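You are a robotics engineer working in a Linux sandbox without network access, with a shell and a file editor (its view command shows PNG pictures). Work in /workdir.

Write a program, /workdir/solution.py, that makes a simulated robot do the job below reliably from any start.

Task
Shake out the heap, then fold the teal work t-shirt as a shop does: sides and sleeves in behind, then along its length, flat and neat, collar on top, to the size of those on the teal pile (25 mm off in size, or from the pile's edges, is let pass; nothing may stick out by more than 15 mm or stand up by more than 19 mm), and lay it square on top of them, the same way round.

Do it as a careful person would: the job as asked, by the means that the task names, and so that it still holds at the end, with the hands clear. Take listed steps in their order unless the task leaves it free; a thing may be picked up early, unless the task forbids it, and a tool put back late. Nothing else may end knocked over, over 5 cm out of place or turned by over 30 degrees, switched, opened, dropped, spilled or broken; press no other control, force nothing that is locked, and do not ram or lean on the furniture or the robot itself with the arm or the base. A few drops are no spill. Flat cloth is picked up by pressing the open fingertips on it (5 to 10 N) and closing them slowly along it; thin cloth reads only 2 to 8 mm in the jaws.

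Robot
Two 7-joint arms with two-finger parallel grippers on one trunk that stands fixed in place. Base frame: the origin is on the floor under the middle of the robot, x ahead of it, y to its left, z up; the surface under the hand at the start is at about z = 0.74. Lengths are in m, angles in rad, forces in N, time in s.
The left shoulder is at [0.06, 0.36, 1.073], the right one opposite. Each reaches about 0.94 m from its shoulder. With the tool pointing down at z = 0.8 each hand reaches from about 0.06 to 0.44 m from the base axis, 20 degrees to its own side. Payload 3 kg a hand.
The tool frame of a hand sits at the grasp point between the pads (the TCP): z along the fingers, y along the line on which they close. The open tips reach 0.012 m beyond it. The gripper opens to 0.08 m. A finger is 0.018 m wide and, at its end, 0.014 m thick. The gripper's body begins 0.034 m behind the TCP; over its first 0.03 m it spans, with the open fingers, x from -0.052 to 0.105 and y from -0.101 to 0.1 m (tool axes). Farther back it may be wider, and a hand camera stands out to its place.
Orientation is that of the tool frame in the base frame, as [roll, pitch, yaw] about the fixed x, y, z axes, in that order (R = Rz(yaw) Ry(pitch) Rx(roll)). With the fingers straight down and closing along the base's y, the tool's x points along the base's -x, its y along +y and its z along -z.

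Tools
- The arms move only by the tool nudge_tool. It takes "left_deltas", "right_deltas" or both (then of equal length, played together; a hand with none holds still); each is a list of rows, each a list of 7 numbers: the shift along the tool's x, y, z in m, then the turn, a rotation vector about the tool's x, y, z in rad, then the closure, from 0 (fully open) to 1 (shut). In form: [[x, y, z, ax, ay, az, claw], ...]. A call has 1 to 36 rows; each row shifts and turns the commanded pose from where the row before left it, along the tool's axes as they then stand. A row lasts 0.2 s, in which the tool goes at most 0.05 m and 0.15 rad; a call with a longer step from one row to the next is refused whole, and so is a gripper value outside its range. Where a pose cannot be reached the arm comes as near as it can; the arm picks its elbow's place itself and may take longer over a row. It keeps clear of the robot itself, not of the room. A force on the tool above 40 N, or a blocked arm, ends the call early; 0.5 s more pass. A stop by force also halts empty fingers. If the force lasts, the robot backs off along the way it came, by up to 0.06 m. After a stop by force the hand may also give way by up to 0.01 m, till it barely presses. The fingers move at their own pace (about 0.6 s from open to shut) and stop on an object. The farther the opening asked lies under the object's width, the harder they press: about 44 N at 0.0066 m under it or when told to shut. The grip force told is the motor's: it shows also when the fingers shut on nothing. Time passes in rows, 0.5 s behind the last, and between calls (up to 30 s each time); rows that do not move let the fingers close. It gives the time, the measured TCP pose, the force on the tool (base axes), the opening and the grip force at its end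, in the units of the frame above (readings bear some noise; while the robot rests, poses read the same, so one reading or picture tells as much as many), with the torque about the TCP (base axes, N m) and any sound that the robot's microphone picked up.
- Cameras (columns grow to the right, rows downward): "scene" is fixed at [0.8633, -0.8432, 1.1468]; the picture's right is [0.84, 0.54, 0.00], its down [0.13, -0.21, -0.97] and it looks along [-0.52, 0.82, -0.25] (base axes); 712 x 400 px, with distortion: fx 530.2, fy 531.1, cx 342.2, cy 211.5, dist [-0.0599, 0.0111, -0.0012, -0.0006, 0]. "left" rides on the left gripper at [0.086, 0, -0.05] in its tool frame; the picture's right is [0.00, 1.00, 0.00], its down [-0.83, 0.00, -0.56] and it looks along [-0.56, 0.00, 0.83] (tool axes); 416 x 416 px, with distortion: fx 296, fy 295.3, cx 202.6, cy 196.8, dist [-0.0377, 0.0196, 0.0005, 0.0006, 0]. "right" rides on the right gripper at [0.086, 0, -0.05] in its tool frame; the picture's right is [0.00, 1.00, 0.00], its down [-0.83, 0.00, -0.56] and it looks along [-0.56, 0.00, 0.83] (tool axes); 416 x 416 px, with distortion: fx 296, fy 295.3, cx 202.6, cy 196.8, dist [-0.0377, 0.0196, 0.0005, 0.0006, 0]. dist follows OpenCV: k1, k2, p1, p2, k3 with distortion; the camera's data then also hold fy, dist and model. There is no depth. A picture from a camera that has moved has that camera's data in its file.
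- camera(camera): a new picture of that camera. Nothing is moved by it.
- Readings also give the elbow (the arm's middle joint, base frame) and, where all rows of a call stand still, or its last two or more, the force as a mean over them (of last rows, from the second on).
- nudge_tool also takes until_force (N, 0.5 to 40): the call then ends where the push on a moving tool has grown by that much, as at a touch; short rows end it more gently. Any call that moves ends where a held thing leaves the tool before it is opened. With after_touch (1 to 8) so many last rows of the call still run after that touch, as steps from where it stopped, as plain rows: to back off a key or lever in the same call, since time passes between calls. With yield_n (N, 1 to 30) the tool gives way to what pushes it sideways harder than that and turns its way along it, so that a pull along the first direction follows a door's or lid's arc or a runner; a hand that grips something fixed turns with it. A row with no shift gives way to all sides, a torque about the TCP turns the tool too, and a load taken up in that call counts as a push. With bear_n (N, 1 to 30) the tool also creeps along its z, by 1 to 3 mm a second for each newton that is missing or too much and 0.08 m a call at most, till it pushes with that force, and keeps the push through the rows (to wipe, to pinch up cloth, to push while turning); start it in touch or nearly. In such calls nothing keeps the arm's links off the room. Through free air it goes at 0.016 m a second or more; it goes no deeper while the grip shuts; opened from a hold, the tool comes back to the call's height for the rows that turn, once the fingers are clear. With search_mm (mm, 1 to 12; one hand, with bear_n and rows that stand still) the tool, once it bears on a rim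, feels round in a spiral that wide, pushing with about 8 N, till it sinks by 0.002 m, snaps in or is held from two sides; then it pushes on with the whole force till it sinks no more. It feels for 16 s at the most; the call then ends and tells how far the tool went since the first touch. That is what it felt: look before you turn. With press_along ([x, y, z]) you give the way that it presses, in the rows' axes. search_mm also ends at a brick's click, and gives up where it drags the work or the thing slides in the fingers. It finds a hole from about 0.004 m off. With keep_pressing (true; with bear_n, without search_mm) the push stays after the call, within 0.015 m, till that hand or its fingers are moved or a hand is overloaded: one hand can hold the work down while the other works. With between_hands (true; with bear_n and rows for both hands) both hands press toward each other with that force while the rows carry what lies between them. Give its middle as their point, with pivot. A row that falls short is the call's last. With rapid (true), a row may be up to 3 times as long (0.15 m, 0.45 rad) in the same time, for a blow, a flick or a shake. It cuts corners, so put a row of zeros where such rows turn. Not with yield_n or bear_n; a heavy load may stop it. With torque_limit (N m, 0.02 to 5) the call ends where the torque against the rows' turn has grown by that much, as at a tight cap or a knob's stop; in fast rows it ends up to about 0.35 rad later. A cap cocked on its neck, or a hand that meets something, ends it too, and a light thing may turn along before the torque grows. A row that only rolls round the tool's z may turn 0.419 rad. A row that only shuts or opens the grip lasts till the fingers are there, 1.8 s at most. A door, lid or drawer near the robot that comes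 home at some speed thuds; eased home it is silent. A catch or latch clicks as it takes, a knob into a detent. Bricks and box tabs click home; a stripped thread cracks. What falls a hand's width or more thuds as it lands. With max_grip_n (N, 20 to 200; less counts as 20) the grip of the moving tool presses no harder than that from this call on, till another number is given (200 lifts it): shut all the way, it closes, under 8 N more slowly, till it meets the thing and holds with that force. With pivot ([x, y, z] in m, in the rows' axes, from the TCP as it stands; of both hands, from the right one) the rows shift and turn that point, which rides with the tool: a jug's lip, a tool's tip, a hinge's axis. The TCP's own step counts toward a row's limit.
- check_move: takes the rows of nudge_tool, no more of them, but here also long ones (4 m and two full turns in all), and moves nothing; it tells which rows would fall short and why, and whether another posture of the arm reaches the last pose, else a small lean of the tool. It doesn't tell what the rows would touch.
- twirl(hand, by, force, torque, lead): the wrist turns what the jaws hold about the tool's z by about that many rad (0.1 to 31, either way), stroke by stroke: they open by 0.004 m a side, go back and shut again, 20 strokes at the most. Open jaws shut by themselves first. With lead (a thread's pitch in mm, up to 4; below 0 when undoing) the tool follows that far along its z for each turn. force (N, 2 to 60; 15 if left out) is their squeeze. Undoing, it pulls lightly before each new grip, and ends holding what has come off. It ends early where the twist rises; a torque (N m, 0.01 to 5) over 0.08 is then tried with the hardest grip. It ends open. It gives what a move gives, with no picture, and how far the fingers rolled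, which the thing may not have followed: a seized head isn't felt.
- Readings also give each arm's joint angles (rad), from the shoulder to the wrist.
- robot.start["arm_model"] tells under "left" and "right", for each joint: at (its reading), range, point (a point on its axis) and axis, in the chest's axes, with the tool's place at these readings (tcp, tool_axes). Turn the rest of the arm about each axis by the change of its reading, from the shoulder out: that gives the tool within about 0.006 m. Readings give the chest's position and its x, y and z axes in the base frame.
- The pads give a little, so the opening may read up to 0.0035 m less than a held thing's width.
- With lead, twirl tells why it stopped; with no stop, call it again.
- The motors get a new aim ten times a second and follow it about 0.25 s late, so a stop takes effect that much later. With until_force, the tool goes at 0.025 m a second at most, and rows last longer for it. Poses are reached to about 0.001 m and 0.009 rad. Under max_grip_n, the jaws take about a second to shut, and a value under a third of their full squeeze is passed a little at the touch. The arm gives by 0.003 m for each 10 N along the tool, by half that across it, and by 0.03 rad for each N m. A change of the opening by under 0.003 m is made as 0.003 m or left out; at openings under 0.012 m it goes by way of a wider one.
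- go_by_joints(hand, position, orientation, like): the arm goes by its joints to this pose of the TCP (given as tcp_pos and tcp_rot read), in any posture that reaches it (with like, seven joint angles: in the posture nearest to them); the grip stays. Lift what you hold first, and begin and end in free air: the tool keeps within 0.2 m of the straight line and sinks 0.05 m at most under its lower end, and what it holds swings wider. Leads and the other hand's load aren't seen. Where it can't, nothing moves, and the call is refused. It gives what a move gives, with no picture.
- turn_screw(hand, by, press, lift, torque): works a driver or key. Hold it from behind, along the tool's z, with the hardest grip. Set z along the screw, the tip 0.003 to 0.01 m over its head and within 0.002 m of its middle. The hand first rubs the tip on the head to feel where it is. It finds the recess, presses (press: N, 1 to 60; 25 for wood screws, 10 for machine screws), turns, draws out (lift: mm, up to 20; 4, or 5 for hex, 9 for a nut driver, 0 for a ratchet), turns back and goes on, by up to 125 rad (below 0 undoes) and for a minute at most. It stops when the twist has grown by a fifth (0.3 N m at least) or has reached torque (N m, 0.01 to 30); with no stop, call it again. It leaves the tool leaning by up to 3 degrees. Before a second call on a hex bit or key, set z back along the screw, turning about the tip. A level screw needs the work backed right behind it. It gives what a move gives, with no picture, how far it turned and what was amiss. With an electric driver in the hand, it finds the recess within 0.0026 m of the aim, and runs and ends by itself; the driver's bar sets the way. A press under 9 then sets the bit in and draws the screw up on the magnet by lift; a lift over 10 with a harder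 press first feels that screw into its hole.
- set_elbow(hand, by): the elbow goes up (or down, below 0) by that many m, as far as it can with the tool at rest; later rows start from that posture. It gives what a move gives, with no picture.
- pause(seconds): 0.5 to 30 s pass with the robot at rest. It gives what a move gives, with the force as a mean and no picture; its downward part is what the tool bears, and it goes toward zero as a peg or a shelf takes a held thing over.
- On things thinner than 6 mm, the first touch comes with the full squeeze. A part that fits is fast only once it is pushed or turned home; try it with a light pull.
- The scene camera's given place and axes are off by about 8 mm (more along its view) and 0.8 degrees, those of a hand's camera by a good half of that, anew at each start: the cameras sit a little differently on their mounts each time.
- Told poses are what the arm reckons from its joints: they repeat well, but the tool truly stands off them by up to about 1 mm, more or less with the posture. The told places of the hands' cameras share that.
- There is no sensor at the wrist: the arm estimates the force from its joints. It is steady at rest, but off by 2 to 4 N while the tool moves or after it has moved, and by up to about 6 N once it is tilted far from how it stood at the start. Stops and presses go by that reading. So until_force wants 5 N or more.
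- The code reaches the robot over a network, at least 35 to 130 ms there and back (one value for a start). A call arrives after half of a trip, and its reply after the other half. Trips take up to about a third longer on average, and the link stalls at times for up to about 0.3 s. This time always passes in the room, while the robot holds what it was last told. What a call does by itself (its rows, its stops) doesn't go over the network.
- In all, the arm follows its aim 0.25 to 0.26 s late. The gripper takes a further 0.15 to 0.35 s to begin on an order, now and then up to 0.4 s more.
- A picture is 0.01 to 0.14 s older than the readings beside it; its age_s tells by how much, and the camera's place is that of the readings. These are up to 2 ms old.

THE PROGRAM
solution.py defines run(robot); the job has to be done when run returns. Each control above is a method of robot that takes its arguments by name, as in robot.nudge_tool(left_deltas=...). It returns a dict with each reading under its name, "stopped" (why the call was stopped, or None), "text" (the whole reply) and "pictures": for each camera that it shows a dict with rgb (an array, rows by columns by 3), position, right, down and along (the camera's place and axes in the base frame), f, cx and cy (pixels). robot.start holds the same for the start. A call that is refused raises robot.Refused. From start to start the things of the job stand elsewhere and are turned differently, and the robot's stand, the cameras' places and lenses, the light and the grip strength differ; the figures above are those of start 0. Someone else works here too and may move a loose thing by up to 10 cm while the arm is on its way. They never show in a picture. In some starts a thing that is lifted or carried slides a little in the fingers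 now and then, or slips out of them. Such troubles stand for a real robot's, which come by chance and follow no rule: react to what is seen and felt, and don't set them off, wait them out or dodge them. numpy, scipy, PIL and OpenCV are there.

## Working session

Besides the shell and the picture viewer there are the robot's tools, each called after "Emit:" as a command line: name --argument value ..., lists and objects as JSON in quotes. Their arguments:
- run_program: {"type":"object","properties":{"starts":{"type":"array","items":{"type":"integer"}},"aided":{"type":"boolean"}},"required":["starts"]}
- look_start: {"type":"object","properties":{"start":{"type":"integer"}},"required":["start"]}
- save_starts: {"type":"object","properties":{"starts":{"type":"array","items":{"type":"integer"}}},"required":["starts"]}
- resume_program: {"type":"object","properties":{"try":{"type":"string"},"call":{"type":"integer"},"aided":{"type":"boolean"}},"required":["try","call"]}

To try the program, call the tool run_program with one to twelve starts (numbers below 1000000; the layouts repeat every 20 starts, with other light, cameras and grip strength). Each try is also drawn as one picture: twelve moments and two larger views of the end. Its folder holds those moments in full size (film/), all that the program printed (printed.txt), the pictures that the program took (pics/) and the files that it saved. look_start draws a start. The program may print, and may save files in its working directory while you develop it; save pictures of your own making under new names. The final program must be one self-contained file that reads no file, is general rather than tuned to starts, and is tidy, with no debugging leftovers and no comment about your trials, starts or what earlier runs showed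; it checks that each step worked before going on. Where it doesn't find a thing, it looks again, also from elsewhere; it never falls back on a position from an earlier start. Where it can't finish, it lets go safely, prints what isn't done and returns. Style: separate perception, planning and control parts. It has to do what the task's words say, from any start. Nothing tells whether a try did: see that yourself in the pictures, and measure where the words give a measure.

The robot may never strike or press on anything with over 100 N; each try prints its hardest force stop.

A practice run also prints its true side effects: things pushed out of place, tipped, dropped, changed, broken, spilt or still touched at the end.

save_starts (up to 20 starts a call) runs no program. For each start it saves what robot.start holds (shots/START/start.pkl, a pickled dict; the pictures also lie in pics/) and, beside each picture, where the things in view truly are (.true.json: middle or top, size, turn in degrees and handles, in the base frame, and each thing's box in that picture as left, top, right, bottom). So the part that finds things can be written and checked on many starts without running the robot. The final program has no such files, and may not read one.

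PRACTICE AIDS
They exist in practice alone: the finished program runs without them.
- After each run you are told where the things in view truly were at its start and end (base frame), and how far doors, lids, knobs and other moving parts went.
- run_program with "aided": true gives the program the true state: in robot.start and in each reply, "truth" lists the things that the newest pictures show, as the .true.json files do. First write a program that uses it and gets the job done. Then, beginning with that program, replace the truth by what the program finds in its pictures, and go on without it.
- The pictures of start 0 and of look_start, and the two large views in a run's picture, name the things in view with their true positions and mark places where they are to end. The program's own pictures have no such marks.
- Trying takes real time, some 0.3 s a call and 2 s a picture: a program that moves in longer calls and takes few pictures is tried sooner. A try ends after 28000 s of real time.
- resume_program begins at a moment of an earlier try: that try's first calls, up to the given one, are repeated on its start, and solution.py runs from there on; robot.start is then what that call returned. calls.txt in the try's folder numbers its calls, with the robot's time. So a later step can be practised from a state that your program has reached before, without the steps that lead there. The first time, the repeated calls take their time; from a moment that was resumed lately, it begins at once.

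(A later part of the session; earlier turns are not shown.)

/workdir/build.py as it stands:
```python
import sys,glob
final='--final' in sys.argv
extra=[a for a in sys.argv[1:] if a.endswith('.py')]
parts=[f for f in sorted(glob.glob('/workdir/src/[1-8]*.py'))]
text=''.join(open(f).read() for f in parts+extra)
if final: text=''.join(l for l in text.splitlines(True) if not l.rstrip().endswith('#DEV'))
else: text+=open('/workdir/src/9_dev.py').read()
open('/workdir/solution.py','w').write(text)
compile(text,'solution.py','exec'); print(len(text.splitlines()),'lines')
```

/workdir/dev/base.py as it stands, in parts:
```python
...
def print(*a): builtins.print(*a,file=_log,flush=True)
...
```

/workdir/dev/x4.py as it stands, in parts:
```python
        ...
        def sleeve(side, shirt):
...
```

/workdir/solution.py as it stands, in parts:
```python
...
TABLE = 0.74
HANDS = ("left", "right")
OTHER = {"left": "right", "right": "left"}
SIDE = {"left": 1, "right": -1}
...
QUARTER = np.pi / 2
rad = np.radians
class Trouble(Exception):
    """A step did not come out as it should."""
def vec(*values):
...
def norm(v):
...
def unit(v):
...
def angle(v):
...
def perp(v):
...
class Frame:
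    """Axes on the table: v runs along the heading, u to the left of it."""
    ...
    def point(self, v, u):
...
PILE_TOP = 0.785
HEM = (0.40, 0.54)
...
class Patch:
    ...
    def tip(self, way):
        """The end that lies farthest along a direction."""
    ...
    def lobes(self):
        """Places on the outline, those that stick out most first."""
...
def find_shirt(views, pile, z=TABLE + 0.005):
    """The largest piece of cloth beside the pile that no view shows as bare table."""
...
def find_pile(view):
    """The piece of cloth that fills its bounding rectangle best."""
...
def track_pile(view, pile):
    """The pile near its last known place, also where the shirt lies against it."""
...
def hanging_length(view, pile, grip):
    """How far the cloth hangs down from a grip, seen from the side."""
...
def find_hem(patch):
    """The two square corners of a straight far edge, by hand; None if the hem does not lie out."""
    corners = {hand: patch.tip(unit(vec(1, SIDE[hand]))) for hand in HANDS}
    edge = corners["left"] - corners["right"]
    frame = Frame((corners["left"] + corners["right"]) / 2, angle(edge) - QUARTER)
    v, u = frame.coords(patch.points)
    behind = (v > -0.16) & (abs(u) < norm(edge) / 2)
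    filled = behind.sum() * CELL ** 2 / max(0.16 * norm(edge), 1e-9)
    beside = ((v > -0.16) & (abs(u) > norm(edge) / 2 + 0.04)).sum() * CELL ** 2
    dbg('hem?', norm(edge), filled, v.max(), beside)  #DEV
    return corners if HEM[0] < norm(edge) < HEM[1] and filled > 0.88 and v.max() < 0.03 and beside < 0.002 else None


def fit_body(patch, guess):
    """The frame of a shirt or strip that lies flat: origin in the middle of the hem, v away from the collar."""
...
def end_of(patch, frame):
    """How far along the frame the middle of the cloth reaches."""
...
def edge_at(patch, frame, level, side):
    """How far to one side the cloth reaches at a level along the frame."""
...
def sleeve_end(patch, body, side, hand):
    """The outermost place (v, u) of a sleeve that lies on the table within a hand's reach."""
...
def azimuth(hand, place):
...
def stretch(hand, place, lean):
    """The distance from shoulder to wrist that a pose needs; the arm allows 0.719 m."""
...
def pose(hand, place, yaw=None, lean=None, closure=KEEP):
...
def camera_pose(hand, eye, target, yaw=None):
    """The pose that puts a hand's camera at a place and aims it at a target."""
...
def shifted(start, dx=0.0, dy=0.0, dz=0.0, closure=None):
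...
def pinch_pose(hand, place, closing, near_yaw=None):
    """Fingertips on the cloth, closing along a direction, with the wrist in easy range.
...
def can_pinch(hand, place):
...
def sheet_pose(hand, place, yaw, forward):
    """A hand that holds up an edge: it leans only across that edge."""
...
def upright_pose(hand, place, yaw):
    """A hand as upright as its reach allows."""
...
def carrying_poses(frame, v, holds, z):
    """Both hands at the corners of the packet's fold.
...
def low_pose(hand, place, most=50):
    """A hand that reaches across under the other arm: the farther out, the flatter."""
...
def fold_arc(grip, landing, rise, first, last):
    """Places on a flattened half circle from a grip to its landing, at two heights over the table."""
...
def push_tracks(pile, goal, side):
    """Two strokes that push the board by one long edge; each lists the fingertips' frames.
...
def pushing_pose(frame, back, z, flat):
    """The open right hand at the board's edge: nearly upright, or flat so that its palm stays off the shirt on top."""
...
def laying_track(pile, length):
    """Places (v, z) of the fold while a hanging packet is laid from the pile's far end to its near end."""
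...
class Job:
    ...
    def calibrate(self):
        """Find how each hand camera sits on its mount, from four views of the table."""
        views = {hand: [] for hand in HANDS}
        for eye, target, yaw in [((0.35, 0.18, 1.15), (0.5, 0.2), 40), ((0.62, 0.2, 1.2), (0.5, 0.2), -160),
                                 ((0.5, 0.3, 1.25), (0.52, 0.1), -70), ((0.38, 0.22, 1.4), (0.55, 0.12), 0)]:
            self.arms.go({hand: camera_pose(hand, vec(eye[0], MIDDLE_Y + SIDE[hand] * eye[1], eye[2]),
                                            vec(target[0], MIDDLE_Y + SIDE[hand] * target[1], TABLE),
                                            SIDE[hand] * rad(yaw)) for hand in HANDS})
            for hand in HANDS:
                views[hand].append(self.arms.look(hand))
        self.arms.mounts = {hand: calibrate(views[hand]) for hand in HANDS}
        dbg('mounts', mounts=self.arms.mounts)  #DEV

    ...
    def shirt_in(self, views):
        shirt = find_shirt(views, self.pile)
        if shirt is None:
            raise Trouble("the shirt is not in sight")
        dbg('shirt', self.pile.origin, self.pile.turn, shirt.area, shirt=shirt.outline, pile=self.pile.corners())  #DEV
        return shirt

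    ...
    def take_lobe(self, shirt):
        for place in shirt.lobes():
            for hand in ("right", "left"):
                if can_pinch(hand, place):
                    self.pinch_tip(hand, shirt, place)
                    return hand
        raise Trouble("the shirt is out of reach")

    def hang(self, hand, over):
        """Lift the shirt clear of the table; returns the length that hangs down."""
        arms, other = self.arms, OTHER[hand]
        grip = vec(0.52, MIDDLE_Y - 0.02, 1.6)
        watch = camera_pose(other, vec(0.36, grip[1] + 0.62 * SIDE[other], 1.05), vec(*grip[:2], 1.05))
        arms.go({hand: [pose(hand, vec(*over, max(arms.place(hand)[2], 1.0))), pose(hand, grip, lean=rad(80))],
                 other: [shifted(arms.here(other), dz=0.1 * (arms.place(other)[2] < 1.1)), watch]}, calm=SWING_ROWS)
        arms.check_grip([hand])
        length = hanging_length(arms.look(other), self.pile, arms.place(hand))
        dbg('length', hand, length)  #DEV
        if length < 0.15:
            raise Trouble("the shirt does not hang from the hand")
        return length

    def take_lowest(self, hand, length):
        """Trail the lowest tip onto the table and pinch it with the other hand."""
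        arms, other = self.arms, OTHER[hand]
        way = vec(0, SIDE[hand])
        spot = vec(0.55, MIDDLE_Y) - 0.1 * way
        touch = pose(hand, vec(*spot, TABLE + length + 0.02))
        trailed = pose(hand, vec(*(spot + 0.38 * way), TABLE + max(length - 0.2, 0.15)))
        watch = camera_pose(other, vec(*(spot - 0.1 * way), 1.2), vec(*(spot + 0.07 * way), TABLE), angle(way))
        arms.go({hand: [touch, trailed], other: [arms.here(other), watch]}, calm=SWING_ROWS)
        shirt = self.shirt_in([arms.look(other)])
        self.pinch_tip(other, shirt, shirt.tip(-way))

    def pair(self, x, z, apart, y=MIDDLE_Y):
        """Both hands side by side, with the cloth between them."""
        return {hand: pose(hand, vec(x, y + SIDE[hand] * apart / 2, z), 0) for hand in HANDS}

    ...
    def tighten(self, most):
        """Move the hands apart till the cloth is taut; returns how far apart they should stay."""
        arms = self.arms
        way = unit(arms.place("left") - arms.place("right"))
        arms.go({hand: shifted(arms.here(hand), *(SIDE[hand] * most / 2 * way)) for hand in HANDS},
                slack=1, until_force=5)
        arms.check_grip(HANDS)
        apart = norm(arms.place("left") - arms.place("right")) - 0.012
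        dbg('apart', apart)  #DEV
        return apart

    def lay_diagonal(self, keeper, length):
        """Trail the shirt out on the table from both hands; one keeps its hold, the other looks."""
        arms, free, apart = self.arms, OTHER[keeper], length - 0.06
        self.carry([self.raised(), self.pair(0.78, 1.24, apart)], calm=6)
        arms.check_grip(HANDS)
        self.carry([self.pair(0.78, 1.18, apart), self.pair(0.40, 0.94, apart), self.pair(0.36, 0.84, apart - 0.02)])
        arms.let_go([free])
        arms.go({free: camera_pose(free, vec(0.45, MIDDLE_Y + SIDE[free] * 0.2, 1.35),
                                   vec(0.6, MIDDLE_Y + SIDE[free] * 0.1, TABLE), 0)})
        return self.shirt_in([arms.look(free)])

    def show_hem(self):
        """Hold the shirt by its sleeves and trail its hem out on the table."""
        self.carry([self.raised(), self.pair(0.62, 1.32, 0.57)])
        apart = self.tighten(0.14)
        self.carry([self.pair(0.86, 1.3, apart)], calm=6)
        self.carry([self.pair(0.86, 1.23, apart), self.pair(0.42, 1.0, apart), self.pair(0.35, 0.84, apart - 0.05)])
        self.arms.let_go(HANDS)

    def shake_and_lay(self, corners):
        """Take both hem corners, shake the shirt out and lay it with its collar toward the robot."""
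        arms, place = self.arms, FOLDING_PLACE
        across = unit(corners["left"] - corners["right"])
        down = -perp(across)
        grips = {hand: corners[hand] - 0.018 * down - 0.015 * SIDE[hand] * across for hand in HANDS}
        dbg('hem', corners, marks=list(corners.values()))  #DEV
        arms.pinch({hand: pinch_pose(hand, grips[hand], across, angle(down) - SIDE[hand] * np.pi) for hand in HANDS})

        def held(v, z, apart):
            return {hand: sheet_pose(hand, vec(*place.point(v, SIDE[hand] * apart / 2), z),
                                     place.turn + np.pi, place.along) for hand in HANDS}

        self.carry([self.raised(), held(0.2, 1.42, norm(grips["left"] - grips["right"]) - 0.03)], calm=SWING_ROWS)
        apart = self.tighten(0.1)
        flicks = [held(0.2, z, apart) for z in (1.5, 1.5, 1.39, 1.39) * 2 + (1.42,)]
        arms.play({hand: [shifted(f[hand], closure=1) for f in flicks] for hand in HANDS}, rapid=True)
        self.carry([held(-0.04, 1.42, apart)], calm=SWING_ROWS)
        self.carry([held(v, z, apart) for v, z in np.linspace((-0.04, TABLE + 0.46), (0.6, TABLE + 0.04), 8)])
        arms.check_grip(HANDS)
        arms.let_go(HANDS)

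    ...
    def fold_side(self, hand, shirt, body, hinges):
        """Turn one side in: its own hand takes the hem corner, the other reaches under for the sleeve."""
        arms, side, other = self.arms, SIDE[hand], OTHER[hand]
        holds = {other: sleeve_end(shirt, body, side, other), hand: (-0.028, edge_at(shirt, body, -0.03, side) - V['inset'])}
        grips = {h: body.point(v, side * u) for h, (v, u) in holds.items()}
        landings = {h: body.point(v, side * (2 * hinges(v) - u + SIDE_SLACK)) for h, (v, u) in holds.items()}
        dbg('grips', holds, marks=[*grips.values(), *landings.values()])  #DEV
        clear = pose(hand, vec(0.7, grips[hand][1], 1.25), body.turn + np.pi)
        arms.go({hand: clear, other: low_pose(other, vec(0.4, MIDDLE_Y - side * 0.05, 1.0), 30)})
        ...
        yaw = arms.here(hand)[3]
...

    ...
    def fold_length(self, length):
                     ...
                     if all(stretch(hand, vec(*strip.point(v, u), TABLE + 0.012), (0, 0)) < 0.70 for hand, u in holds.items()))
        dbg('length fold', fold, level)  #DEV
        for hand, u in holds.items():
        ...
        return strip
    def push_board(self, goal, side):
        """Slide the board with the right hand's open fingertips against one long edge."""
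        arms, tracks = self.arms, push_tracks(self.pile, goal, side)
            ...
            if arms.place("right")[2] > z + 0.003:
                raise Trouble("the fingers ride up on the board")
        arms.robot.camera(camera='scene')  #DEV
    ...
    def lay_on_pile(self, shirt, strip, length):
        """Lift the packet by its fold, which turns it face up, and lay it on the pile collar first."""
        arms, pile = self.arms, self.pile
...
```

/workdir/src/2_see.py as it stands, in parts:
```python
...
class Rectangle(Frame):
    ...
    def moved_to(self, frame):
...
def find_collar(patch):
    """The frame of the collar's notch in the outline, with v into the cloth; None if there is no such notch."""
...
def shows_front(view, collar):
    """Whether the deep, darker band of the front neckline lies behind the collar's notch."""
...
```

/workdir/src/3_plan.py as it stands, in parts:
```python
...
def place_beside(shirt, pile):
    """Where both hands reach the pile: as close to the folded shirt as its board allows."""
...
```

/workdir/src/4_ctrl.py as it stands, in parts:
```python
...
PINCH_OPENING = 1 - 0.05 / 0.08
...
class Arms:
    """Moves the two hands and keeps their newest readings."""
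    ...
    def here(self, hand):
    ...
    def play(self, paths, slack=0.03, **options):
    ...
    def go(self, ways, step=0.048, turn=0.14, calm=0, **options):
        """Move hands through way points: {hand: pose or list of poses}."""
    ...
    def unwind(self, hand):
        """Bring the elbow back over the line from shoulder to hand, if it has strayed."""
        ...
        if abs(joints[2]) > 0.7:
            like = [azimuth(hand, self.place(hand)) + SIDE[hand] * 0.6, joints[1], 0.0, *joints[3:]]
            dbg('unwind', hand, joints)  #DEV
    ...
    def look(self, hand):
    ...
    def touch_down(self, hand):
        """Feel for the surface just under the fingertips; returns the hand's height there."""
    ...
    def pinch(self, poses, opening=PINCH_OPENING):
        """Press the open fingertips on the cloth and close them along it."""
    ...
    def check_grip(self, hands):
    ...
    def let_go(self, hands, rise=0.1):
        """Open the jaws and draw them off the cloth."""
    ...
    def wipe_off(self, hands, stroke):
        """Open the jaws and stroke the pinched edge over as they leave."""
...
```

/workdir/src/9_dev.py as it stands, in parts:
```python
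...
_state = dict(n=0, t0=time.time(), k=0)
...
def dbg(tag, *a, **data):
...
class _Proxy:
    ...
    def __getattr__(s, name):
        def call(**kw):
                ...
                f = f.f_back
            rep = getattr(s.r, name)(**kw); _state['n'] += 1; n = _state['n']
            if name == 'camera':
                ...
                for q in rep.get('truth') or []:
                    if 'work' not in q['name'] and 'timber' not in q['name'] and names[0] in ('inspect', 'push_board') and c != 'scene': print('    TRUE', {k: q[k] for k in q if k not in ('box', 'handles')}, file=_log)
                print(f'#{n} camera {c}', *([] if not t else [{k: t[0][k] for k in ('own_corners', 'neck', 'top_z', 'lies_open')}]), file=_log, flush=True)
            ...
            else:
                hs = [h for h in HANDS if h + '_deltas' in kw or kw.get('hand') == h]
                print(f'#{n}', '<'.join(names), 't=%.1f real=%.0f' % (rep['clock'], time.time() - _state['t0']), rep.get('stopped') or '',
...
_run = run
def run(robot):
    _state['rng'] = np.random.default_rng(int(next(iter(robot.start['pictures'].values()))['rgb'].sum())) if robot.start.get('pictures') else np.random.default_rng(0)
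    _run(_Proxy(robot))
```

```bash
cd /workdir; python3 - <<'E'
s=open('src/4_ctrl.py').read()
s=s.replace("like = [azimuth(hand, self.place(hand)) + SIDE[hand] * 0.6, joints[1], 0.0, *joints[3:]]","like = [joints[0] + joints[2], joints[1], 0.0, *joints[3:]]")
open('src/4_ctrl.py','w').write(s)
E
cat > src/5_job.py <<'E'
# ------------------------------------------------------------------- the job

FOLDING_PLACE = Frame((0.25, -0.125), rad(6))
MIDDLE_Y = -0.12
DIAGONAL = 0.65
SHIRT_LENGTH = 0.68
SIDE_SLACK = 0.055
LENGTH_SLACK = 0.04
SWING_ROWS = 7
ATTEMPTS = 4


def require(condition, complaint):
    if not condition:
        raise Trouble(complaint)


class Job:
    def __init__(self, robot):
        self.arms = Arms(robot)
        self.pile = None
        self.home = None
        self.face_down = False

    # Looking

    def calibrate(self):
        """Find how each hand camera sits on its mount, from four views of the table."""
        views = {hand: [] for hand in HANDS}
        for eye, target, yaw in [((0.35, 0.18, 1.15), (0.5, 0.2), 40), ((0.62, 0.2, 1.2), (0.5, 0.2), -160),
                                 ((0.5, 0.3, 1.25), (0.52, 0.1), -70), ((0.38, 0.22, 1.4), (0.55, 0.12), 0)]:
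            self.arms.go({hand: camera_pose(hand, vec(eye[0], MIDDLE_Y + SIDE[hand] * eye[1], eye[2]),
                                            vec(target[0], MIDDLE_Y + SIDE[hand] * target[1], TABLE),
                                            SIDE[hand] * rad(yaw)) for hand in HANDS})
            for hand in HANDS:
                views[hand].append(self.arms.look(hand))
        self.arms.mounts = {hand: calibrate(views[hand]) for hand in HANDS}
        dbg('mounts', mounts=self.arms.mounts)  #DEV

    def survey(self):
        """Look down with both cameras, from elsewhere if need be; finds the pile and returns the shirt's patch."""
        arms = self.arms
        for dx, dy in ((0, 0), (0.08, -0.15), (-0.05, 0.15)):
            arms.go({"left": camera_pose("left", vec(0.40 + dx, 0.02 + dy, 1.42), vec(0.64 + dx, dy - 0.08, TABLE), 0),
                     "right": camera_pose("right", vec(0.40 + dx, dy - 0.42, 1.42), vec(0.62 + dx, dy - 0.44, TABLE), 0)})
            for hand in HANDS:
                arms.unwind(hand)
            views = [arms.look(hand) for hand in HANDS]
            self.pile = track_pile(views[1], self.pile) if self.pile else find_pile(views[1])
            if self.pile and find_shirt(views, self.pile):
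                return self.shirt_in(views)
        raise Trouble("the shirt or the pile is not in sight")

    def shirt_in(self, views):
        shirt = find_shirt(views, self.pile)
        require(shirt, "the shirt is not in sight")
        dbg('shirt', self.pile.origin, np.degrees(self.pile.turn), shirt.area, shirt=shirt.outline, pile=self.pile.corners())  #DEV
        return shirt

    def body(self, shirt, guess):
        body = fit_body(shirt, guess)
        dbg('body', body.origin, np.degrees(body.turn), body.length, body.width)  #DEV
        dbg('edges', [[round(edge_at(shirt, body, v, side) * 1000) for v in np.arange(-0.575, 0, 0.05)] for side in (1, -1)])  #DEV
        return body

    # Moving both hands

    def pair(self, x, z, apart):
        """Both hands side by side, with the cloth between them."""
        return {hand: pose(hand, vec(x, MIDDLE_Y + SIDE[hand] * apart / 2, z), 0) for hand in HANDS}

    def raised(self):
        return {hand: shifted(self.arms.here(hand), dz=0.15 * (self.arms.place(hand)[2] < 0.85)) for hand in HANDS}

    def carry(self, pairs, **options):
        self.arms.go({hand: [pair[hand] for pair in pairs] for hand in HANDS}, **options)

    def tighten(self, most):
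        """Move the hands apart till the cloth is taut; returns how far apart they should stay."""
        arms = self.arms
        way = unit(arms.place("left") - arms.place("right"))
        arms.go({hand: shifted(arms.here(hand), *(SIDE[hand] * most / 2 * way)) for hand in HANDS},
                slack=1, until_force=5)
        arms.check_grip(HANDS)
        apart = norm(arms.place("left") - arms.place("right")) - 0.012
        dbg('apart', apart)  #DEV
        return apart

    def put_down(self):
        """Lower cloth that hangs from a hand onto the middle of the table, open both hands and raise them."""
        arms = self.arms
        with contextlib.suppress(Trouble):
            if any(arms.holds(hand) and arms.place(hand)[2] > TABLE + 0.25 for hand in HANDS):
                self.carry([self.raised(), self.pair(0.55, 1.3, 0.3), self.pair(0.55, TABLE + 0.12, 0.3)])
        with contextlib.suppress(Trouble):
            arms.let_go(HANDS, 0.15)

    # Opening the heap

    def pinch_tip(self, hand, shirt, tip):
        inward = shirt.inward(tip)
        dbg('tip', hand, tip, inward, marks=[tip])  #DEV
        require(can_pinch(hand, tip + 0.02 * inward, self.pile), f"the {hand} hand cannot get at the shirt's tip")
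        self.arms.pinch({hand: pinch_pose(hand, tip + 0.02 * inward, inward)})

    def take_lobe(self, shirt):
        """Pinch the part that sticks out most; returns the hand that holds it."""
        for place in shirt.lobes():
            for hand in V['first']:
                if can_pinch(hand, place + 0.02 * shirt.inward(place), self.pile):
                    self.pinch_tip(hand, shirt, place)
                    return hand
        raise Trouble("the shirt is out of reach")

    def hang(self, hand, over):
        """Lift the shirt clear of the table; returns the length that hangs down."""
        arms, other = self.arms, OTHER[hand]
        grip = vec(0.52, MIDDLE_Y - 0.02, 1.6)
        watch = camera_pose(other, vec(0.36, grip[1] + 0.62 * SIDE[other], 1.05), vec(*grip[:2], 1.05))
        arms.go({hand: [pose(hand, vec(*over, max(arms.place(hand)[2], 1.0))), pose(hand, grip, lean=rad(80))],
                 other: [shifted(arms.here(other), dz=0.1 * (arms.place(other)[2] < 1.1)), watch]}, calm=SWING_ROWS)
        arms.check_grip([hand])
        length = hanging_length(arms.look(other), self.pile, arms.place(hand))
        dbg('length', hand, length)  #DEV
        require(length > 0.15, "the shirt does not hang from the hand")
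        return length

    def take_lowest(self, hand, length):
        """Trail the lowest tip onto the table and pinch it with the other hand."""
        arms, other = self.arms, OTHER[hand]
        way = vec(0, SIDE[hand])
        spot = vec(0.55, MIDDLE_Y) - 0.1 * way
        touch = pose(hand, vec(*spot, TABLE + length + 0.02))
        trailed = pose(hand, vec(*(spot + 0.38 * way), TABLE + max(length - 0.2, 0.15)))
        watch = camera_pose(other, vec(*(spot - 0.1 * way), 1.2), vec(*(spot + 0.07 * way), TABLE), angle(way))
        arms.go({hand: [touch, trailed], other: [arms.here(other), watch]}, calm=SWING_ROWS)
        shirt = self.shirt_in([arms.look(other)])
        self.pinch_tip(other, shirt, shirt.tip(-way))

    def lay_diagonal(self, keeper, length):
        """Trail the shirt out on the table from both hands; one keeps its hold, the other looks."""
        arms, free, apart = self.arms, OTHER[keeper], length - 0.06
        self.carry([self.raised(), self.pair(0.78, 1.24, apart)], calm=6)
        arms.check_grip(HANDS)
        self.carry([self.pair(0.78, 1.18, apart), self.pair(0.40, 0.94, apart), self.pair(0.36, 0.84, apart - 0.02)])
        arms.let_go([free])
        arms.go({free: camera_pose(free, vec(0.45, MIDDLE_Y + SIDE[free] * 0.15, 1.35), vec(0.6, MIDDLE_Y, TABLE), 0)})
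        return arms.look(free)

    def take_sleeves(self, shirt):
        """Work round the shirt from tip to tip till each hand holds the sleeve that lays it face down.

        Hung by a sleeve, its lowest tip is the far corner of the hem. Trailed out by these two,
        it shows its collar, and the other sleeve lies farthest off."""
        arms, hand, over = self.arms, self.take_lobe(shirt), shirt.middle
        for _ in range(6):
            length, other = self.hang(hand, over), OTHER[hand]
            self.take_lowest(hand, length)
            if length < DIAGONAL:
                over = (arms.place("left") + arms.place("right"))[:2] / 2
                arms.go({hand: pose(hand, vec(*arms.place(hand)[:2], TABLE + 0.1))})
                arms.let_go([hand])
                hand = other
                continue
            view = self.lay_diagonal(hand, length)
            shirt = self.shirt_in([view])
            collar = find_collar(shirt)
            hem_side = "left" if collar and collar.along[1] > 0 else "right"
            front = collar and shows_front(view, collar)
            far = shirt.tip(unit(vec(1, 0.6 * SIDE[hem_side] * bool(collar))))
            dbg('diagonal', hand, bool(collar), front, hem_side)  #DEV
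            if front and hem_side == other:
                return self.pinch_tip(other, shirt, far)
            arms.let_go([hand])
            hand, over = hem_side if front else "right", shirt.middle
            arms.go({OTHER[hand]: pose(OTHER[hand], vec(0.35, SIDE[OTHER[hand]] * 0.4, 1.15))})
            self.pinch_tip(hand, shirt, far)
        raise Trouble("the shirt does not open")

    def show_hem(self):
        """Hold the shirt by its sleeves and trail its hem out on the table."""
        self.carry([self.raised(), self.pair(0.62, 1.32, 0.57)])
        apart = self.tighten(0.14)
        self.carry([self.pair(0.86, 1.3, apart)], calm=6)
        self.carry([self.pair(0.86, 1.23, apart), self.pair(0.42, 1.0, apart), self.pair(0.35, 0.84, apart - 0.05)])
        self.arms.let_go(HANDS)

    def shake_and_lay(self, corners):
        """Take both hem corners, shake the shirt out and lay it with its collar toward the robot."""
        arms, place = self.arms, FOLDING_PLACE
        across = unit(corners["left"] - corners["right"])
        down = -perp(across)
        grips = {hand: corners[hand] - 0.018 * down - 0.015 * SIDE[hand] * across for hand in HANDS}
        dbg('hem', corners, marks=list(corners.values()))  #DEV
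        arms.pinch({hand: pinch_pose(hand, grips[hand], across, angle(down) - SIDE[hand] * np.pi) for hand in HANDS})

        def held(v, z, apart):
            return {hand: sheet_pose(hand, vec(*place.point(v, SIDE[hand] * apart / 2), z),
                                     place.turn + np.pi, place.along) for hand in HANDS}

        self.carry([self.raised(), held(0.2, 1.42, norm(grips["left"] - grips["right"]) - 0.03)], calm=SWING_ROWS)
        apart = self.tighten(0.1)
        flicks = [held(0.2, z, apart) for z in (1.5, 1.5, 1.39, 1.39) * 2 + (1.42,)]
        arms.play({hand: [shifted(f[hand], closure=1) for f in flicks] for hand in HANDS}, rapid=True)
        arms.check_grip(HANDS)
        self.carry([held(-0.04, 1.42, apart)], calm=SWING_ROWS)
        self.carry([held(v, z, apart) for v, z in np.linspace((-0.04, TABLE + 0.46), (V['hem'], TABLE + 0.04), 8)])
        arms.check_grip(HANDS)
        arms.let_go(HANDS)

    def open_out(self):
        shirt = self.survey()
        if not (self.face_down and find_hem(shirt)):
            self.face_down = False
            self.take_sleeves(shirt)
            self.show_hem()
            shirt = self.survey()
        corners = find_hem(shirt)
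        require(corners, "the hem does not lie out")
        self.face_down = True
        self.shake_and_lay(corners)

    # Folding

    def fold_side(self, hand, shirt, body, hinges):
        """Turn one side in: its own hand takes the hem corner, the other reaches under for the sleeve."""
        arms, side, other = self.arms, SIDE[hand], OTHER[hand]
        holds = {other: sleeve_end(shirt, body, side, other), hand: (-0.028, edge_at(shirt, body, -0.03, side) - V['inset'])}
        grips = {h: body.point(v, side * u) for h, (v, u) in holds.items()}
        landings = {h: body.point(v, side * (2 * hinges(v) - u + SIDE_SLACK)) for h, (v, u) in holds.items()}
        dbg('grips', holds, marks=[*grips.values(), *landings.values()])  #DEV
        clear = pose(hand, vec(0.7, grips[hand][1], 1.25), body.turn + np.pi)
        arms.go({hand: clear, other: low_pose(other, vec(0.4, MIDDLE_Y - side * 0.05, 1.0), 30)})
        arms.pinch({other: low_pose(other, vec(*grips[other], TABLE + 0.012), 30)})
        lifted = low_pose(other, vec(*(grips[other] - 0.01 * side * body.across), TABLE + 0.05))
        arms.go({other: [shifted(arms.here(other), dz=0.03), lifted]})
        arms.pinch({hand: pinch_pose(hand, grips[hand], body.across, body.turn + np.pi)}, V['opening'])
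        yaw = arms.here(hand)[3]
        arms.go({hand: [upright_pose(hand, p, yaw) for p in fold_arc(grips[hand], landings[hand], 0.7, 0.02, 0.032)],
                 other: [low_pose(other, p) for p in fold_arc(grips[other], landings[other], 0.6, 0.045, 0.04)]}, step=0.04)
        arms.check_grip(HANDS)
        arms.wipe_off(HANDS, -0.025 * side * body.across)
        arms.go({hand: clear})

    def fold_sides(self):
        width = self.pile.width - V['narrow']
        shirt = self.survey()
        body = self.body(shirt, FOLDING_PLACE)
        require(find_hem(shirt) and HEM[0] < body.width < HEM[1], "the shirt does not lie flat")
        self.fold_side("right", shirt, body, lambda v: width / 2)
        shirt = self.survey()
        body = self.body(shirt, body)
        self.fold_side("left", shirt, body, lambda v: width - edge_at(shirt, body, np.clip(v, -0.45, -0.05), -1))

    def fold_length(self):
        """Bring the hem over to the shoulders; returns the frame of the strip."""
        arms, shirt = self.arms, self.survey()
        strip = self.body(shirt, FOLDING_PLACE)
        require(abs(strip.width - self.pile.width) < 0.06, "the sides are not folded in")
        fold, arcs, poses = self.pile.length + 0.01 - SHIRT_LENGTH, {}, {}
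        holds = {hand: SIDE[hand] * (edge_at(shirt, strip, -0.08, SIDE[hand]) - 0.025) for hand in HANDS}
        level = next((v for v in np.arange(-0.06, -0.2, -0.005)
                      if all(stretch(hand, vec(*strip.point(v, u), TABLE + 0.012), (0, 0)) < 0.70 for hand, u in holds.items())), None)
        require(level, "the hem is out of reach")
        dbg('length fold', fold, level)  #DEV
        for hand, u in holds.items():
            grip, landing = strip.point(level, u), strip.point(2 * fold - level + LENGTH_SLACK, u)
            poses[hand] = pinch_pose(hand, grip, strip.along)
            arcs[hand] = [upright_pose(hand, p, poses[hand][3]) for p in fold_arc(grip, landing, 0.6, 0.017, 0.05)]
        arms.pinch(poses)
        arms.go(arcs, step=0.04)
        arms.check_grip(HANDS)
        arms.let_go(HANDS)
        return strip

    # Stacking

    def push_board(self, goal, side):
        """Slide the board with the right hand's open fingertips against one long edge."""
        arms, tracks = self.arms, push_tracks(self.pile, goal, side)
        dbg('push', self.pile.origin, np.degrees(self.pile.turn), goal.origin, np.degrees(goal.turn), [np.degrees(t[-1].turn) for t in tracks])  #DEV

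        def against(frame, z, back=0.0):
            return pushing_pose(frame, back, z, side > 0)

        start, end = tracks[0][0], tracks[-1][-1]
        arms.go({"right": [against(start, 1.0, 0.03), against(start, TABLE + 0.1, 0.03), against(start, TABLE + 0.019, 0.02)]}, slack=0.01)
        z = arms.touch_down("right") + 0.002
        for track in tracks:
            arms.go({"right": [against(track[0], z, 0.02)]}, step=0.03)
            arms.go({"right": [against(frame, z) for frame in track] + [against(track[-1], z, 0.02)]}, step=0.012, slack=0.012)
            require(arms.place("right")[2] < z + 0.003, "the fingers ride up on the board")
        arms.go({"right": [against(end, z + 0.01, 0.03), against(end, 1.0, 0.03)]})
        self.pile = self.pile.moved_to(goal)

    def lay_on_pile(self, shirt, strip):
        """Lift the packet by its fold, which turns it face up, and lay it on the pile collar first."""
        arms, pile = self.arms, self.pile
        end = end_of(shirt, strip)
        edges = {hand: SIDE[hand] * edge_at(shirt, strip, end - 0.03, SIDE[hand]) for hand in HANDS}
        holds = {hand: edges[hand] - SIDE[hand] * V['grip'] for hand in HANDS}
        half = (holds["left"] - holds["right"]) / 2 + 0.002
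        length = SHIRT_LENGTH + end
        dbg('packet', end, edges, length)  #DEV
        dbg('edges', [[round(edge_at(shirt, strip, v, side) * 1000) for v in np.arange(-0.575, end, 0.025)] for side in (1, -1)])  #DEV
        arms.pinch(carrying_poses(strip, end - 0.012, holds, TABLE + 0.014))
        track, centred = laying_track(pile, length), {hand: SIDE[hand] * half for hand in HANDS}
        self.carry([carrying_poses(strip, end - back, holds, TABLE + up) for back, up in ((0.03, 0.1), (0.12, 0.3), (0.14, length + 0.11))]
                   + [carrying_poses(pile, track[0][0], centred, track[0][1] + 0.01)], calm=SWING_ROWS)
        arms.check_grip(HANDS)
        arms.robot.camera(camera='scene')  #DEV
        self.carry([carrying_poses(pile, v, centred, z) for v, z in track], step=0.03)
        arms.let_go(HANDS)

    def stack(self, strip):
        shirt = self.survey()
        self.home = self.pile
        self.push_board(place_beside(shirt, self.pile), -1)
        self.lay_on_pile(self.survey(), strip)
        self.inspect()
        self.return_board()
        self.inspect()
        dev_stereo(self)  #DEV

    def return_board(self):
        if self.home and norm(self.pile.origin - self.home.origin) > 0.025:
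            self.push_board(self.home, 1)

    def inspect(self):
        arms = self.arms
        arms.go({"left": pose("left", vec(0.4, 0.1, 1.2)),
                 "right": camera_pose("right", vec(*self.pile.point(-0.1, 0), 1.3), vec(*self.pile.origin, PILE_TOP), self.pile.turn)})
        view = arms.look("right")
        self.pile = track_pile(view, self.pile)
        dbg('pile', self.pile.origin, np.degrees(self.pile.turn))  #DEV
        arms.robot.camera(camera='scene')  #DEV


V = dict(inset=0.014, opening=PINCH_OPENING, first=("right", "left"), hem=0.61, narrow=0.0, grip=0.018)


def run(robot):
    job = Job(robot)
    job.calibrate()
    for _ in range(ATTEMPTS):
        try:
            job.open_out()
            job.fold_sides()
            job.stack(job.fold_length())
            return
        except Trouble as trouble:
            print("Trouble:", trouble)
            dbg('TROUBLE', trouble)  #DEV
            job.put_down()
            if job.home:
                return
E
cat >> src/9_dev.py <<'E'
class _Cap(Exception): pass
def dev_stereo(job):
    a, p = job.arms, job.pile
    for v, u, z in ((-0.16, 0.1, 1.2), (-0.16, -0.1, 1.2), (0.0, 0.0, 1.24), (-0.04, 0.4, 0.93)):
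        try:
            a.go({"right": camera_pose("right", vec(*p.point(v, u), z), vec(*p.origin, 0.81), p.turn if z > 1 else p.turn - QUARTER)}); a.look("right")
        except Trouble as t: dbg('stereo', t)
    a.go({"right": pose("right", vec(0.4, -0.4, 1.2))})
E
python3 - <<'E'
s=open('/workdir/src/9_dev.py').read()
s=s.replace("            rep = getattr(s.r, name)(**kw);","            if _state.get('clock', 0) > _state.get('cap', 470): raise _Cap()\n            rep = getattr(s.r, name)(**kw); _state['clock'] = rep.get('clock', 0);")
s=s.replace("    _run(_Proxy(robot))","    if 'vary' in globals(): vary(_state['rng']); dbg('variant', V)\n    try: _run(_Proxy(robot))\n    except _Cap: dbg('CAP')")
s=s.replace("hs = [h for h in HANDS if h + '_deltas' in kw or kw.get('hand') == h]","hs = [h for h in HANDS if h + '_deltas' in kw or kw.get('hand') == h]")
s=s.replace("if 'work' not in q['name'] and 'timber' not in q['name'] and names[0] in ('inspect', 'push_board') and c != 'scene'","if 'timber' not in q['name'] and names[0] in ('inspect', 'push_board') and c != 'scene'")
open('/workdir/src/9_dev.py','w').write(s)
E
cat > dev/v30.py <<'E'
def vary(rng):
    V['first'] = ("left", "right") if rng.random() < 0.3 else ("right", "left")
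    V['opening'] = [PINCH_OPENING, 1 - 0.035 / 0.08][rng.integers(2)]
    V['grip'] = [0.018, 0.035][rng.integers(2)]
E
python3 build.py dev/v30.py; python3 -m pyflakes solution.py 2>/dev/null | head
```

```text
1147 lines
```

```bash
cd /workdir; sed -i 's/ \* SIDE\[hem_side\] \* bool(collar))))/ * SIDE[hem_side])))/' src/5_job.py; grep -n "far = " src/5_job.py; python3 build.py dev/v30.py
```

```text
170:            far = shirt.tip(unit(vec(1, 0.6 * SIDE[hem_side])))
1147 lines
```

Emit:
run_program --starts '[20,22,23,24,25,27,28,29,32,34,36,37]' --aided true

```text
start 20: the program ran to its end; ended at 315 s after 130 calls; force stops 0; side effects: none; picture: runs/030_start20/film.png
truly, at the start (base frame, m): teal work t-shirt middle [0.519, -0.235, 0.781], its own corners (two of the hem, then the upper outer ends) [[0.424, -0.248, 0.749], [0.527, -0.213, 0.741], [0.433, -0.342, 0.748], [0.444, -0.171, 0.741]], the middle of its top edge [0.625, -0.269, 0.744], 12% lying open; folded teal t-shirt middle [0.501, -0.737, 0.778], turned -94.0 degrees; folded teal t-shirt middle [0.506, -0.751, 0.758], turned -97.0 degrees; laundry board middle [0.501, -0.743, 0.744], turned -95.0 degrees
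truly, at the end (base frame, m): teal work t-shirt middle [0.483, -0.734, 0.803], its own corners (two of the hem, then the upper outer ends) [[0.602, -0.615, 0.791], [0.593, -0.855, 0.807], [0.543, -0.836, 0.823], [0.565, -0.646, 0.805]], the middle of its top edge [0.662, -0.774, 0.79], 30% lying open

start 22: the program ran to its end; ended at 473 s after 179 calls; force stops 1, the hardest at 40 N; side effects: work tee is still touched; picture: runs/030_start22/film.png
truly, at the start (base frame, m): teal work t-shirt middle [0.519, -0.235, 0.781], its own corners (two of the hem, then the upper outer ends) [[0.424, -0.248, 0.749], [0.527, -0.213, 0.741], [0.433, -0.342, 0.748], [0.444, -0.171, 0.741]], the middle of its top edge [0.625, -0.269, 0.744], 12% lying open
truly, at the end (base frame, m): teal work t-shirt middle [0.49, -0.114, 0.752], its own corners (two of the hem, then the upper outer ends) [[0.554, -0.214, 0.744], [0.333, -0.488, 0.741], [0.799, -0.238, 0.743], [0.345, 0.211, 0.829]], the middle of its top edge [0.667, 0.092, 0.742], 70% lying open
Trouble: stopped in row 14 (left hand): the force on the tool passed its limit at 40 N (the readings are from after the stop); the commanded pose is now the measured one
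Trouble: the right hand holds no cloth

start 23: the program ran to its end; ended at 309 s after 136 calls; force stops 0; side effects: none; picture: runs/030_start23/film.png
truly, at the start (base frame, m): teal work t-shirt middle [0.519, -0.235, 0.781], its own corners (two of the hem, then the upper outer ends) [[0.424, -0.248, 0.749], [0.527, -0.213, 0.741], [0.433, -0.342, 0.748], [0.444, -0.171, 0.741]], the middle of its top edge [0.625, -0.269, 0.744], 12% lying open; folded teal t-shirt middle [0.507, -0.689, 0.778], turned -103.0 degrees
truly, at the end (base frame, m): teal work t-shirt middle [0.491, -0.683, 0.798], its own corners (two of the hem, then the upper outer ends) [[0.609, -0.574, 0.791], [0.542, -0.882, 0.742], [0.574, -0.784, 0.798], [0.617, -0.579, 0.8]], the middle of its top edge [0.692, -0.727, 0.787], 34% lying open

start 24: the program ran to its end; ended at 298 s after 120 calls; force stops 0; side effects: none; picture: runs/030_start24/film.png
truly, at the start (base frame, m): teal work t-shirt middle [0.531, -0.265, 0.781], its own corners (two of the hem, then the upper outer ends) [[0.626, -0.253, 0.749], [0.523, -0.287, 0.741], [0.617, -0.158, 0.748], [0.606, -0.33, 0.741]], the middle of its top edge [0.425, -0.231, 0.744], 12% lying open; folded teal t-shirt middle [0.513, -0.659, 0.778], turned -92.0 degrees; folded teal t-shirt middle [0.519, -0.67, 0.758], turned -95.0 degrees; laundry board middle [0.513, -0.665, 0.744], turned -93.0 degrees
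truly, at the end (base frame, m): teal work t-shirt middle [0.444, -0.086, 0.754], its own corners (two of the hem, then the upper outer ends) [[0.62, -0.281, 0.742], [0.417, -0.455, 0.746], [0.674, -0.121, 0.748], [0.412, 0.205, 0.714]], the middle of its top edge [0.43, 0.172, 0.742], 41% lying open; folded teal t-shirt middle [0.513, -0.659, 0.778], turned -92.0 degrees; folded teal t-shirt middle [0.519, -0.67, 0.758], turned -95.0 degrees; laundry board middle [0.513, -0.665, 0.744], turned -93.0 degrees
Trouble: the right hand holds no cloth
Trouble: the right hand holds no cloth
Trouble: the right hand holds no cloth
Trouble: the right hand holds no cloth

start 25: the program ran to its end; ended at 472 s after 178 calls; force stops 0; side effects: work tee is still touched; picture: runs/030_start25/film.png
truly, at the start (base frame, m): teal work t-shirt middle [0.531, -0.265, 0.781], its own corners (two of the hem, then the upper outer ends) [[0.626, -0.252, 0.749], [0.523, -0.287, 0.741], [0.617, -0.158, 0.748], [0.606, -0.329, 0.741]], the middle of its top edge [0.425, -0.231, 0.744], 12% lying open; folded teal t-shirt middle [0.504, -0.653, 0.778], turned -76.0 degrees; folded teal t-shirt middle [0.508, -0.656, 0.758], turned -79.0 degrees; laundry board middle [0.505, -0.659, 0.744], turned -78.0 degrees
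truly, at the end (base frame, m): teal work t-shirt middle [0.429, -0.114, 1.076], its own corners (two of the hem, then the upper outer ends) [[0.442, 0.119, 1.406], [0.483, -0.324, 1.407], [0.477, -0.334, 0.865], [0.412, 0.129, 0.873]], the middle of its top edge [0.423, -0.137, 0.781], 12% lying open
Trouble: the shirt does not open

start 27: the program ran to its end; ended at 474 s after 180 calls; force stops 0; side effects: work tee is still touched; picture: runs/030_start27/film.png
truly, at the start (base frame, m): teal work t-shirt middle [0.531, -0.265, 0.781], its own corners (two of the hem, then the upper outer ends) [[0.626, -0.252, 0.749], [0.523, -0.287, 0.741], [0.617, -0.158, 0.748], [0.606, -0.329, 0.741]], the middle of its top edge [0.425, -0.231, 0.744], 12% lying open; folded teal t-shirt middle [0.475, -0.669, 0.778], turned -88.0 degrees; folded teal t-shirt middle [0.481, -0.676, 0.758], turned -91.0 degrees; laundry board middle [0.475, -0.675, 0.744], turned -90.0 degrees
truly, at the end (base frame, m): teal work t-shirt middle [0.54, -0.107, 0.744], its own corners (two of the hem, then the upper outer ends) [[0.852, 0.145, 0.741], [0.913, -0.263, 0.746], [0.385, -0.365, 0.741], [0.294, 0.155, 0.742]], the middle of its top edge [0.247, -0.159, 0.731], 90% lying open; dark timber middle [1.307, -0.343, 0.785], turned -88.0 degrees
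Trouble: the shirt does not open
Trouble: the right hand holds no cloth

start 28: the program ran to its end; ended at 308 s after 131 calls; force stops 0; side effects: none; picture: runs/030_start28/film.png
truly, at the start (base frame, m): teal work t-shirt middle [0.531, -0.265, 0.781], its own corners (two of the hem, then the upper outer ends) [[0.626, -0.252, 0.749], [0.523, -0.287, 0.741], [0.617, -0.158, 0.748], [0.606, -0.329, 0.741]], the middle of its top edge [0.425, -0.231, 0.744], 12% lying open; folded teal t-shirt middle [0.491, -0.651, 0.778], turned -91.0 degrees; folded teal t-shirt middle [0.497, -0.66, 0.758], turned -93.0 degrees; laundry board middle [0.491, -0.656, 0.744], turned -92.0 degrees
truly, at the end (base frame, m): teal work t-shirt middle [0.474, -0.638, 0.801], its own corners (two of the hem, then the upper outer ends) [[0.577, -0.505, 0.801], [0.586, -0.769, 0.807], [0.544, -0.752, 0.804], [0.509, -0.58, 0.795]], the middle of its top edge [0.664, -0.642, 0.79], 33% lying open

start 29: the program ran to its end; ended at 424 s after 166 calls; force stops 0; side effects: tee board was pushed out of place; picture: runs/030_start29/film.png
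truly, at the start (base frame, m): teal work t-shirt middle [0.531, -0.265, 0.781], its own corners (two of the hem, then the upper outer ends) [[0.626, -0.253, 0.749], [0.523, -0.287, 0.741], [0.617, -0.158, 0.748], [0.606, -0.33, 0.741]], the middle of its top edge [0.425, -0.231, 0.744], 12% lying open
truly, at the end (base frame, m): teal work t-shirt middle [0.435, -0.119, 0.755], its own corners (two of the hem, then the upper outer ends) [[0.468, -0.032, 0.772], [0.497, -0.196, 0.776], [0.424, -0.234, 0.757], [0.351, -0.041, 0.765]], the middle of its top edge [0.247, -0.139, 0.727], 28% lying open; folded teal t-shirt middle [0.505, -0.43, 0.778], turned -80.0 degrees; folded teal t-shirt middle [0.509, -0.429, 0.758], turned -83.0 degrees; laundry board middle [0.506, -0.435, 0.744], turned -81.0 degrees
Trouble: the right hand holds no cloth
Trouble: the left hand holds no cloth

start 32: the program ran to its end; ended at 329 s after 131 calls; force stops 0; side effects: none; picture: runs/030_start32/film.png
truly, at the start (base frame, m): teal work t-shirt middle [0.519, -0.235, 0.781], its own corners (two of the hem, then the upper outer ends) [[0.424, -0.248, 0.749], [0.527, -0.213, 0.741], [0.433, -0.342, 0.748], [0.444, -0.171, 0.741]], the middle of its top edge [0.625, -0.269, 0.744], 12% lying open; folded teal t-shirt middle [0.523, -0.676, 0.778], turned -91.0 degrees; folded teal t-shirt middle [0.528, -0.687, 0.758], turned -94.0 degrees; laundry board middle [0.523, -0.682, 0.744], turned -92.0 degrees
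truly, at the end (base frame, m): teal work t-shirt middle [0.5, -0.681, 0.799], its own corners (two of the hem, then the upper outer ends) [[0.617, -0.593, 0.798], [0.6, -0.854, 0.742], [0.596, -0.752, 0.8], [0.587, -0.574, 0.81]], the middle of its top edge [0.693, -0.709, 0.79], 33% lying open

start 34: the program ran to its end; ended at 431 s after 167 calls; force stops 0; side effects: none; picture: runs/030_start34/film.png
truly, at the start (base frame, m): teal work t-shirt middle [0.519, -0.235, 0.781], its own corners (two of the hem, then the upper outer ends) [[0.424, -0.248, 0.749], [0.527, -0.213, 0.741], [0.433, -0.342, 0.748], [0.444, -0.171, 0.741]], the middle of its top edge [0.625, -0.269, 0.744], 12% lying open
truly, at the end (base frame, m): teal work t-shirt middle [0.492, -0.701, 0.802], its own corners (two of the hem, then the upper outer ends) [[0.618, -0.658, 0.794], [0.551, -0.843, 0.808], [0.525, -0.805, 0.801], [0.606, -0.635, 0.805]], the middle of its top edge [0.68, -0.759, 0.79], 31% lying open

start 36: the program ran to its end; ended at 310 s after 132 calls; force stops 0; side effects: none; picture: runs/030_start36/film.png
truly, at the start (base frame, m): teal work t-shirt middle [0.519, -0.235, 0.781], its own corners (two of the hem, then the upper outer ends) [[0.424, -0.248, 0.749], [0.527, -0.213, 0.741], [0.433, -0.342, 0.748], [0.444, -0.171, 0.741]], the middle of its top edge [0.625, -0.269, 0.744], 12% lying open; folded teal t-shirt middle [0.528, -0.682, 0.778], turned -90.0 degrees; folded teal t-shirt middle [0.534, -0.691, 0.758], turned -93.0 degrees; laundry board middle [0.528, -0.687, 0.744], turned -92.0 degrees
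truly, at the end (base frame, m): teal work t-shirt middle [0.51, -0.674, 0.805], its own corners (two of the hem, then the upper outer ends) [[0.624, -0.569, 0.795], [0.603, -0.785, 0.792], [0.604, -0.762, 0.817], [0.601, -0.587, 0.815]], the middle of its top edge [0.698, -0.656, 0.79], 31% lying open

start 37: the program ran to its end; ended at 375 s after 141 calls; force stops 1, the hardest at 40 N; side effects: tee board was pushed out of place; picture: runs/030_start37/film.png
truly, at the start (base frame, m): teal work t-shirt middle [0.531, -0.265, 0.781], its own corners (two of the hem, then the upper outer ends) [[0.626, -0.252, 0.749], [0.523, -0.287, 0.741], [0.617, -0.158, 0.748], [0.606, -0.329, 0.741]], the middle of its top edge [0.425, -0.231, 0.744], 12% lying open; folded teal t-shirt middle [0.508, -0.745, 0.778], turned -80.0 degrees; folded teal t-shirt middle [0.513, -0.744, 0.758], turned -83.0 degrees; laundry board middle [0.51, -0.751, 0.744], turned -81.0 degrees
truly, at the end (base frame, m): teal work t-shirt middle [0.404, -0.102, 0.756], its own corners (two of the hem, then the upper outer ends) [[0.378, -0.016, 0.811], [0.393, -0.175, 0.807], [0.375, -0.244, 0.758], [0.353, 0.01, 0.75]], the middle of its top edge [0.244, -0.132, 0.706], 27% lying open; folded teal t-shirt middle [0.504, -0.575, 0.778], turned -95.0 degrees; folded teal t-shirt middle [0.508, -0.589, 0.758], turned -98.0 degrees; laundry board middle [0.503, -0.58, 0.744], turned -96.0 degrees
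Trouble: the right hand holds no cloth
Trouble: stopped in row 20 (right hand): the force on the tool passed its limit at 40 N (the readings are from after the stop); the commanded pose is now the measured one
```

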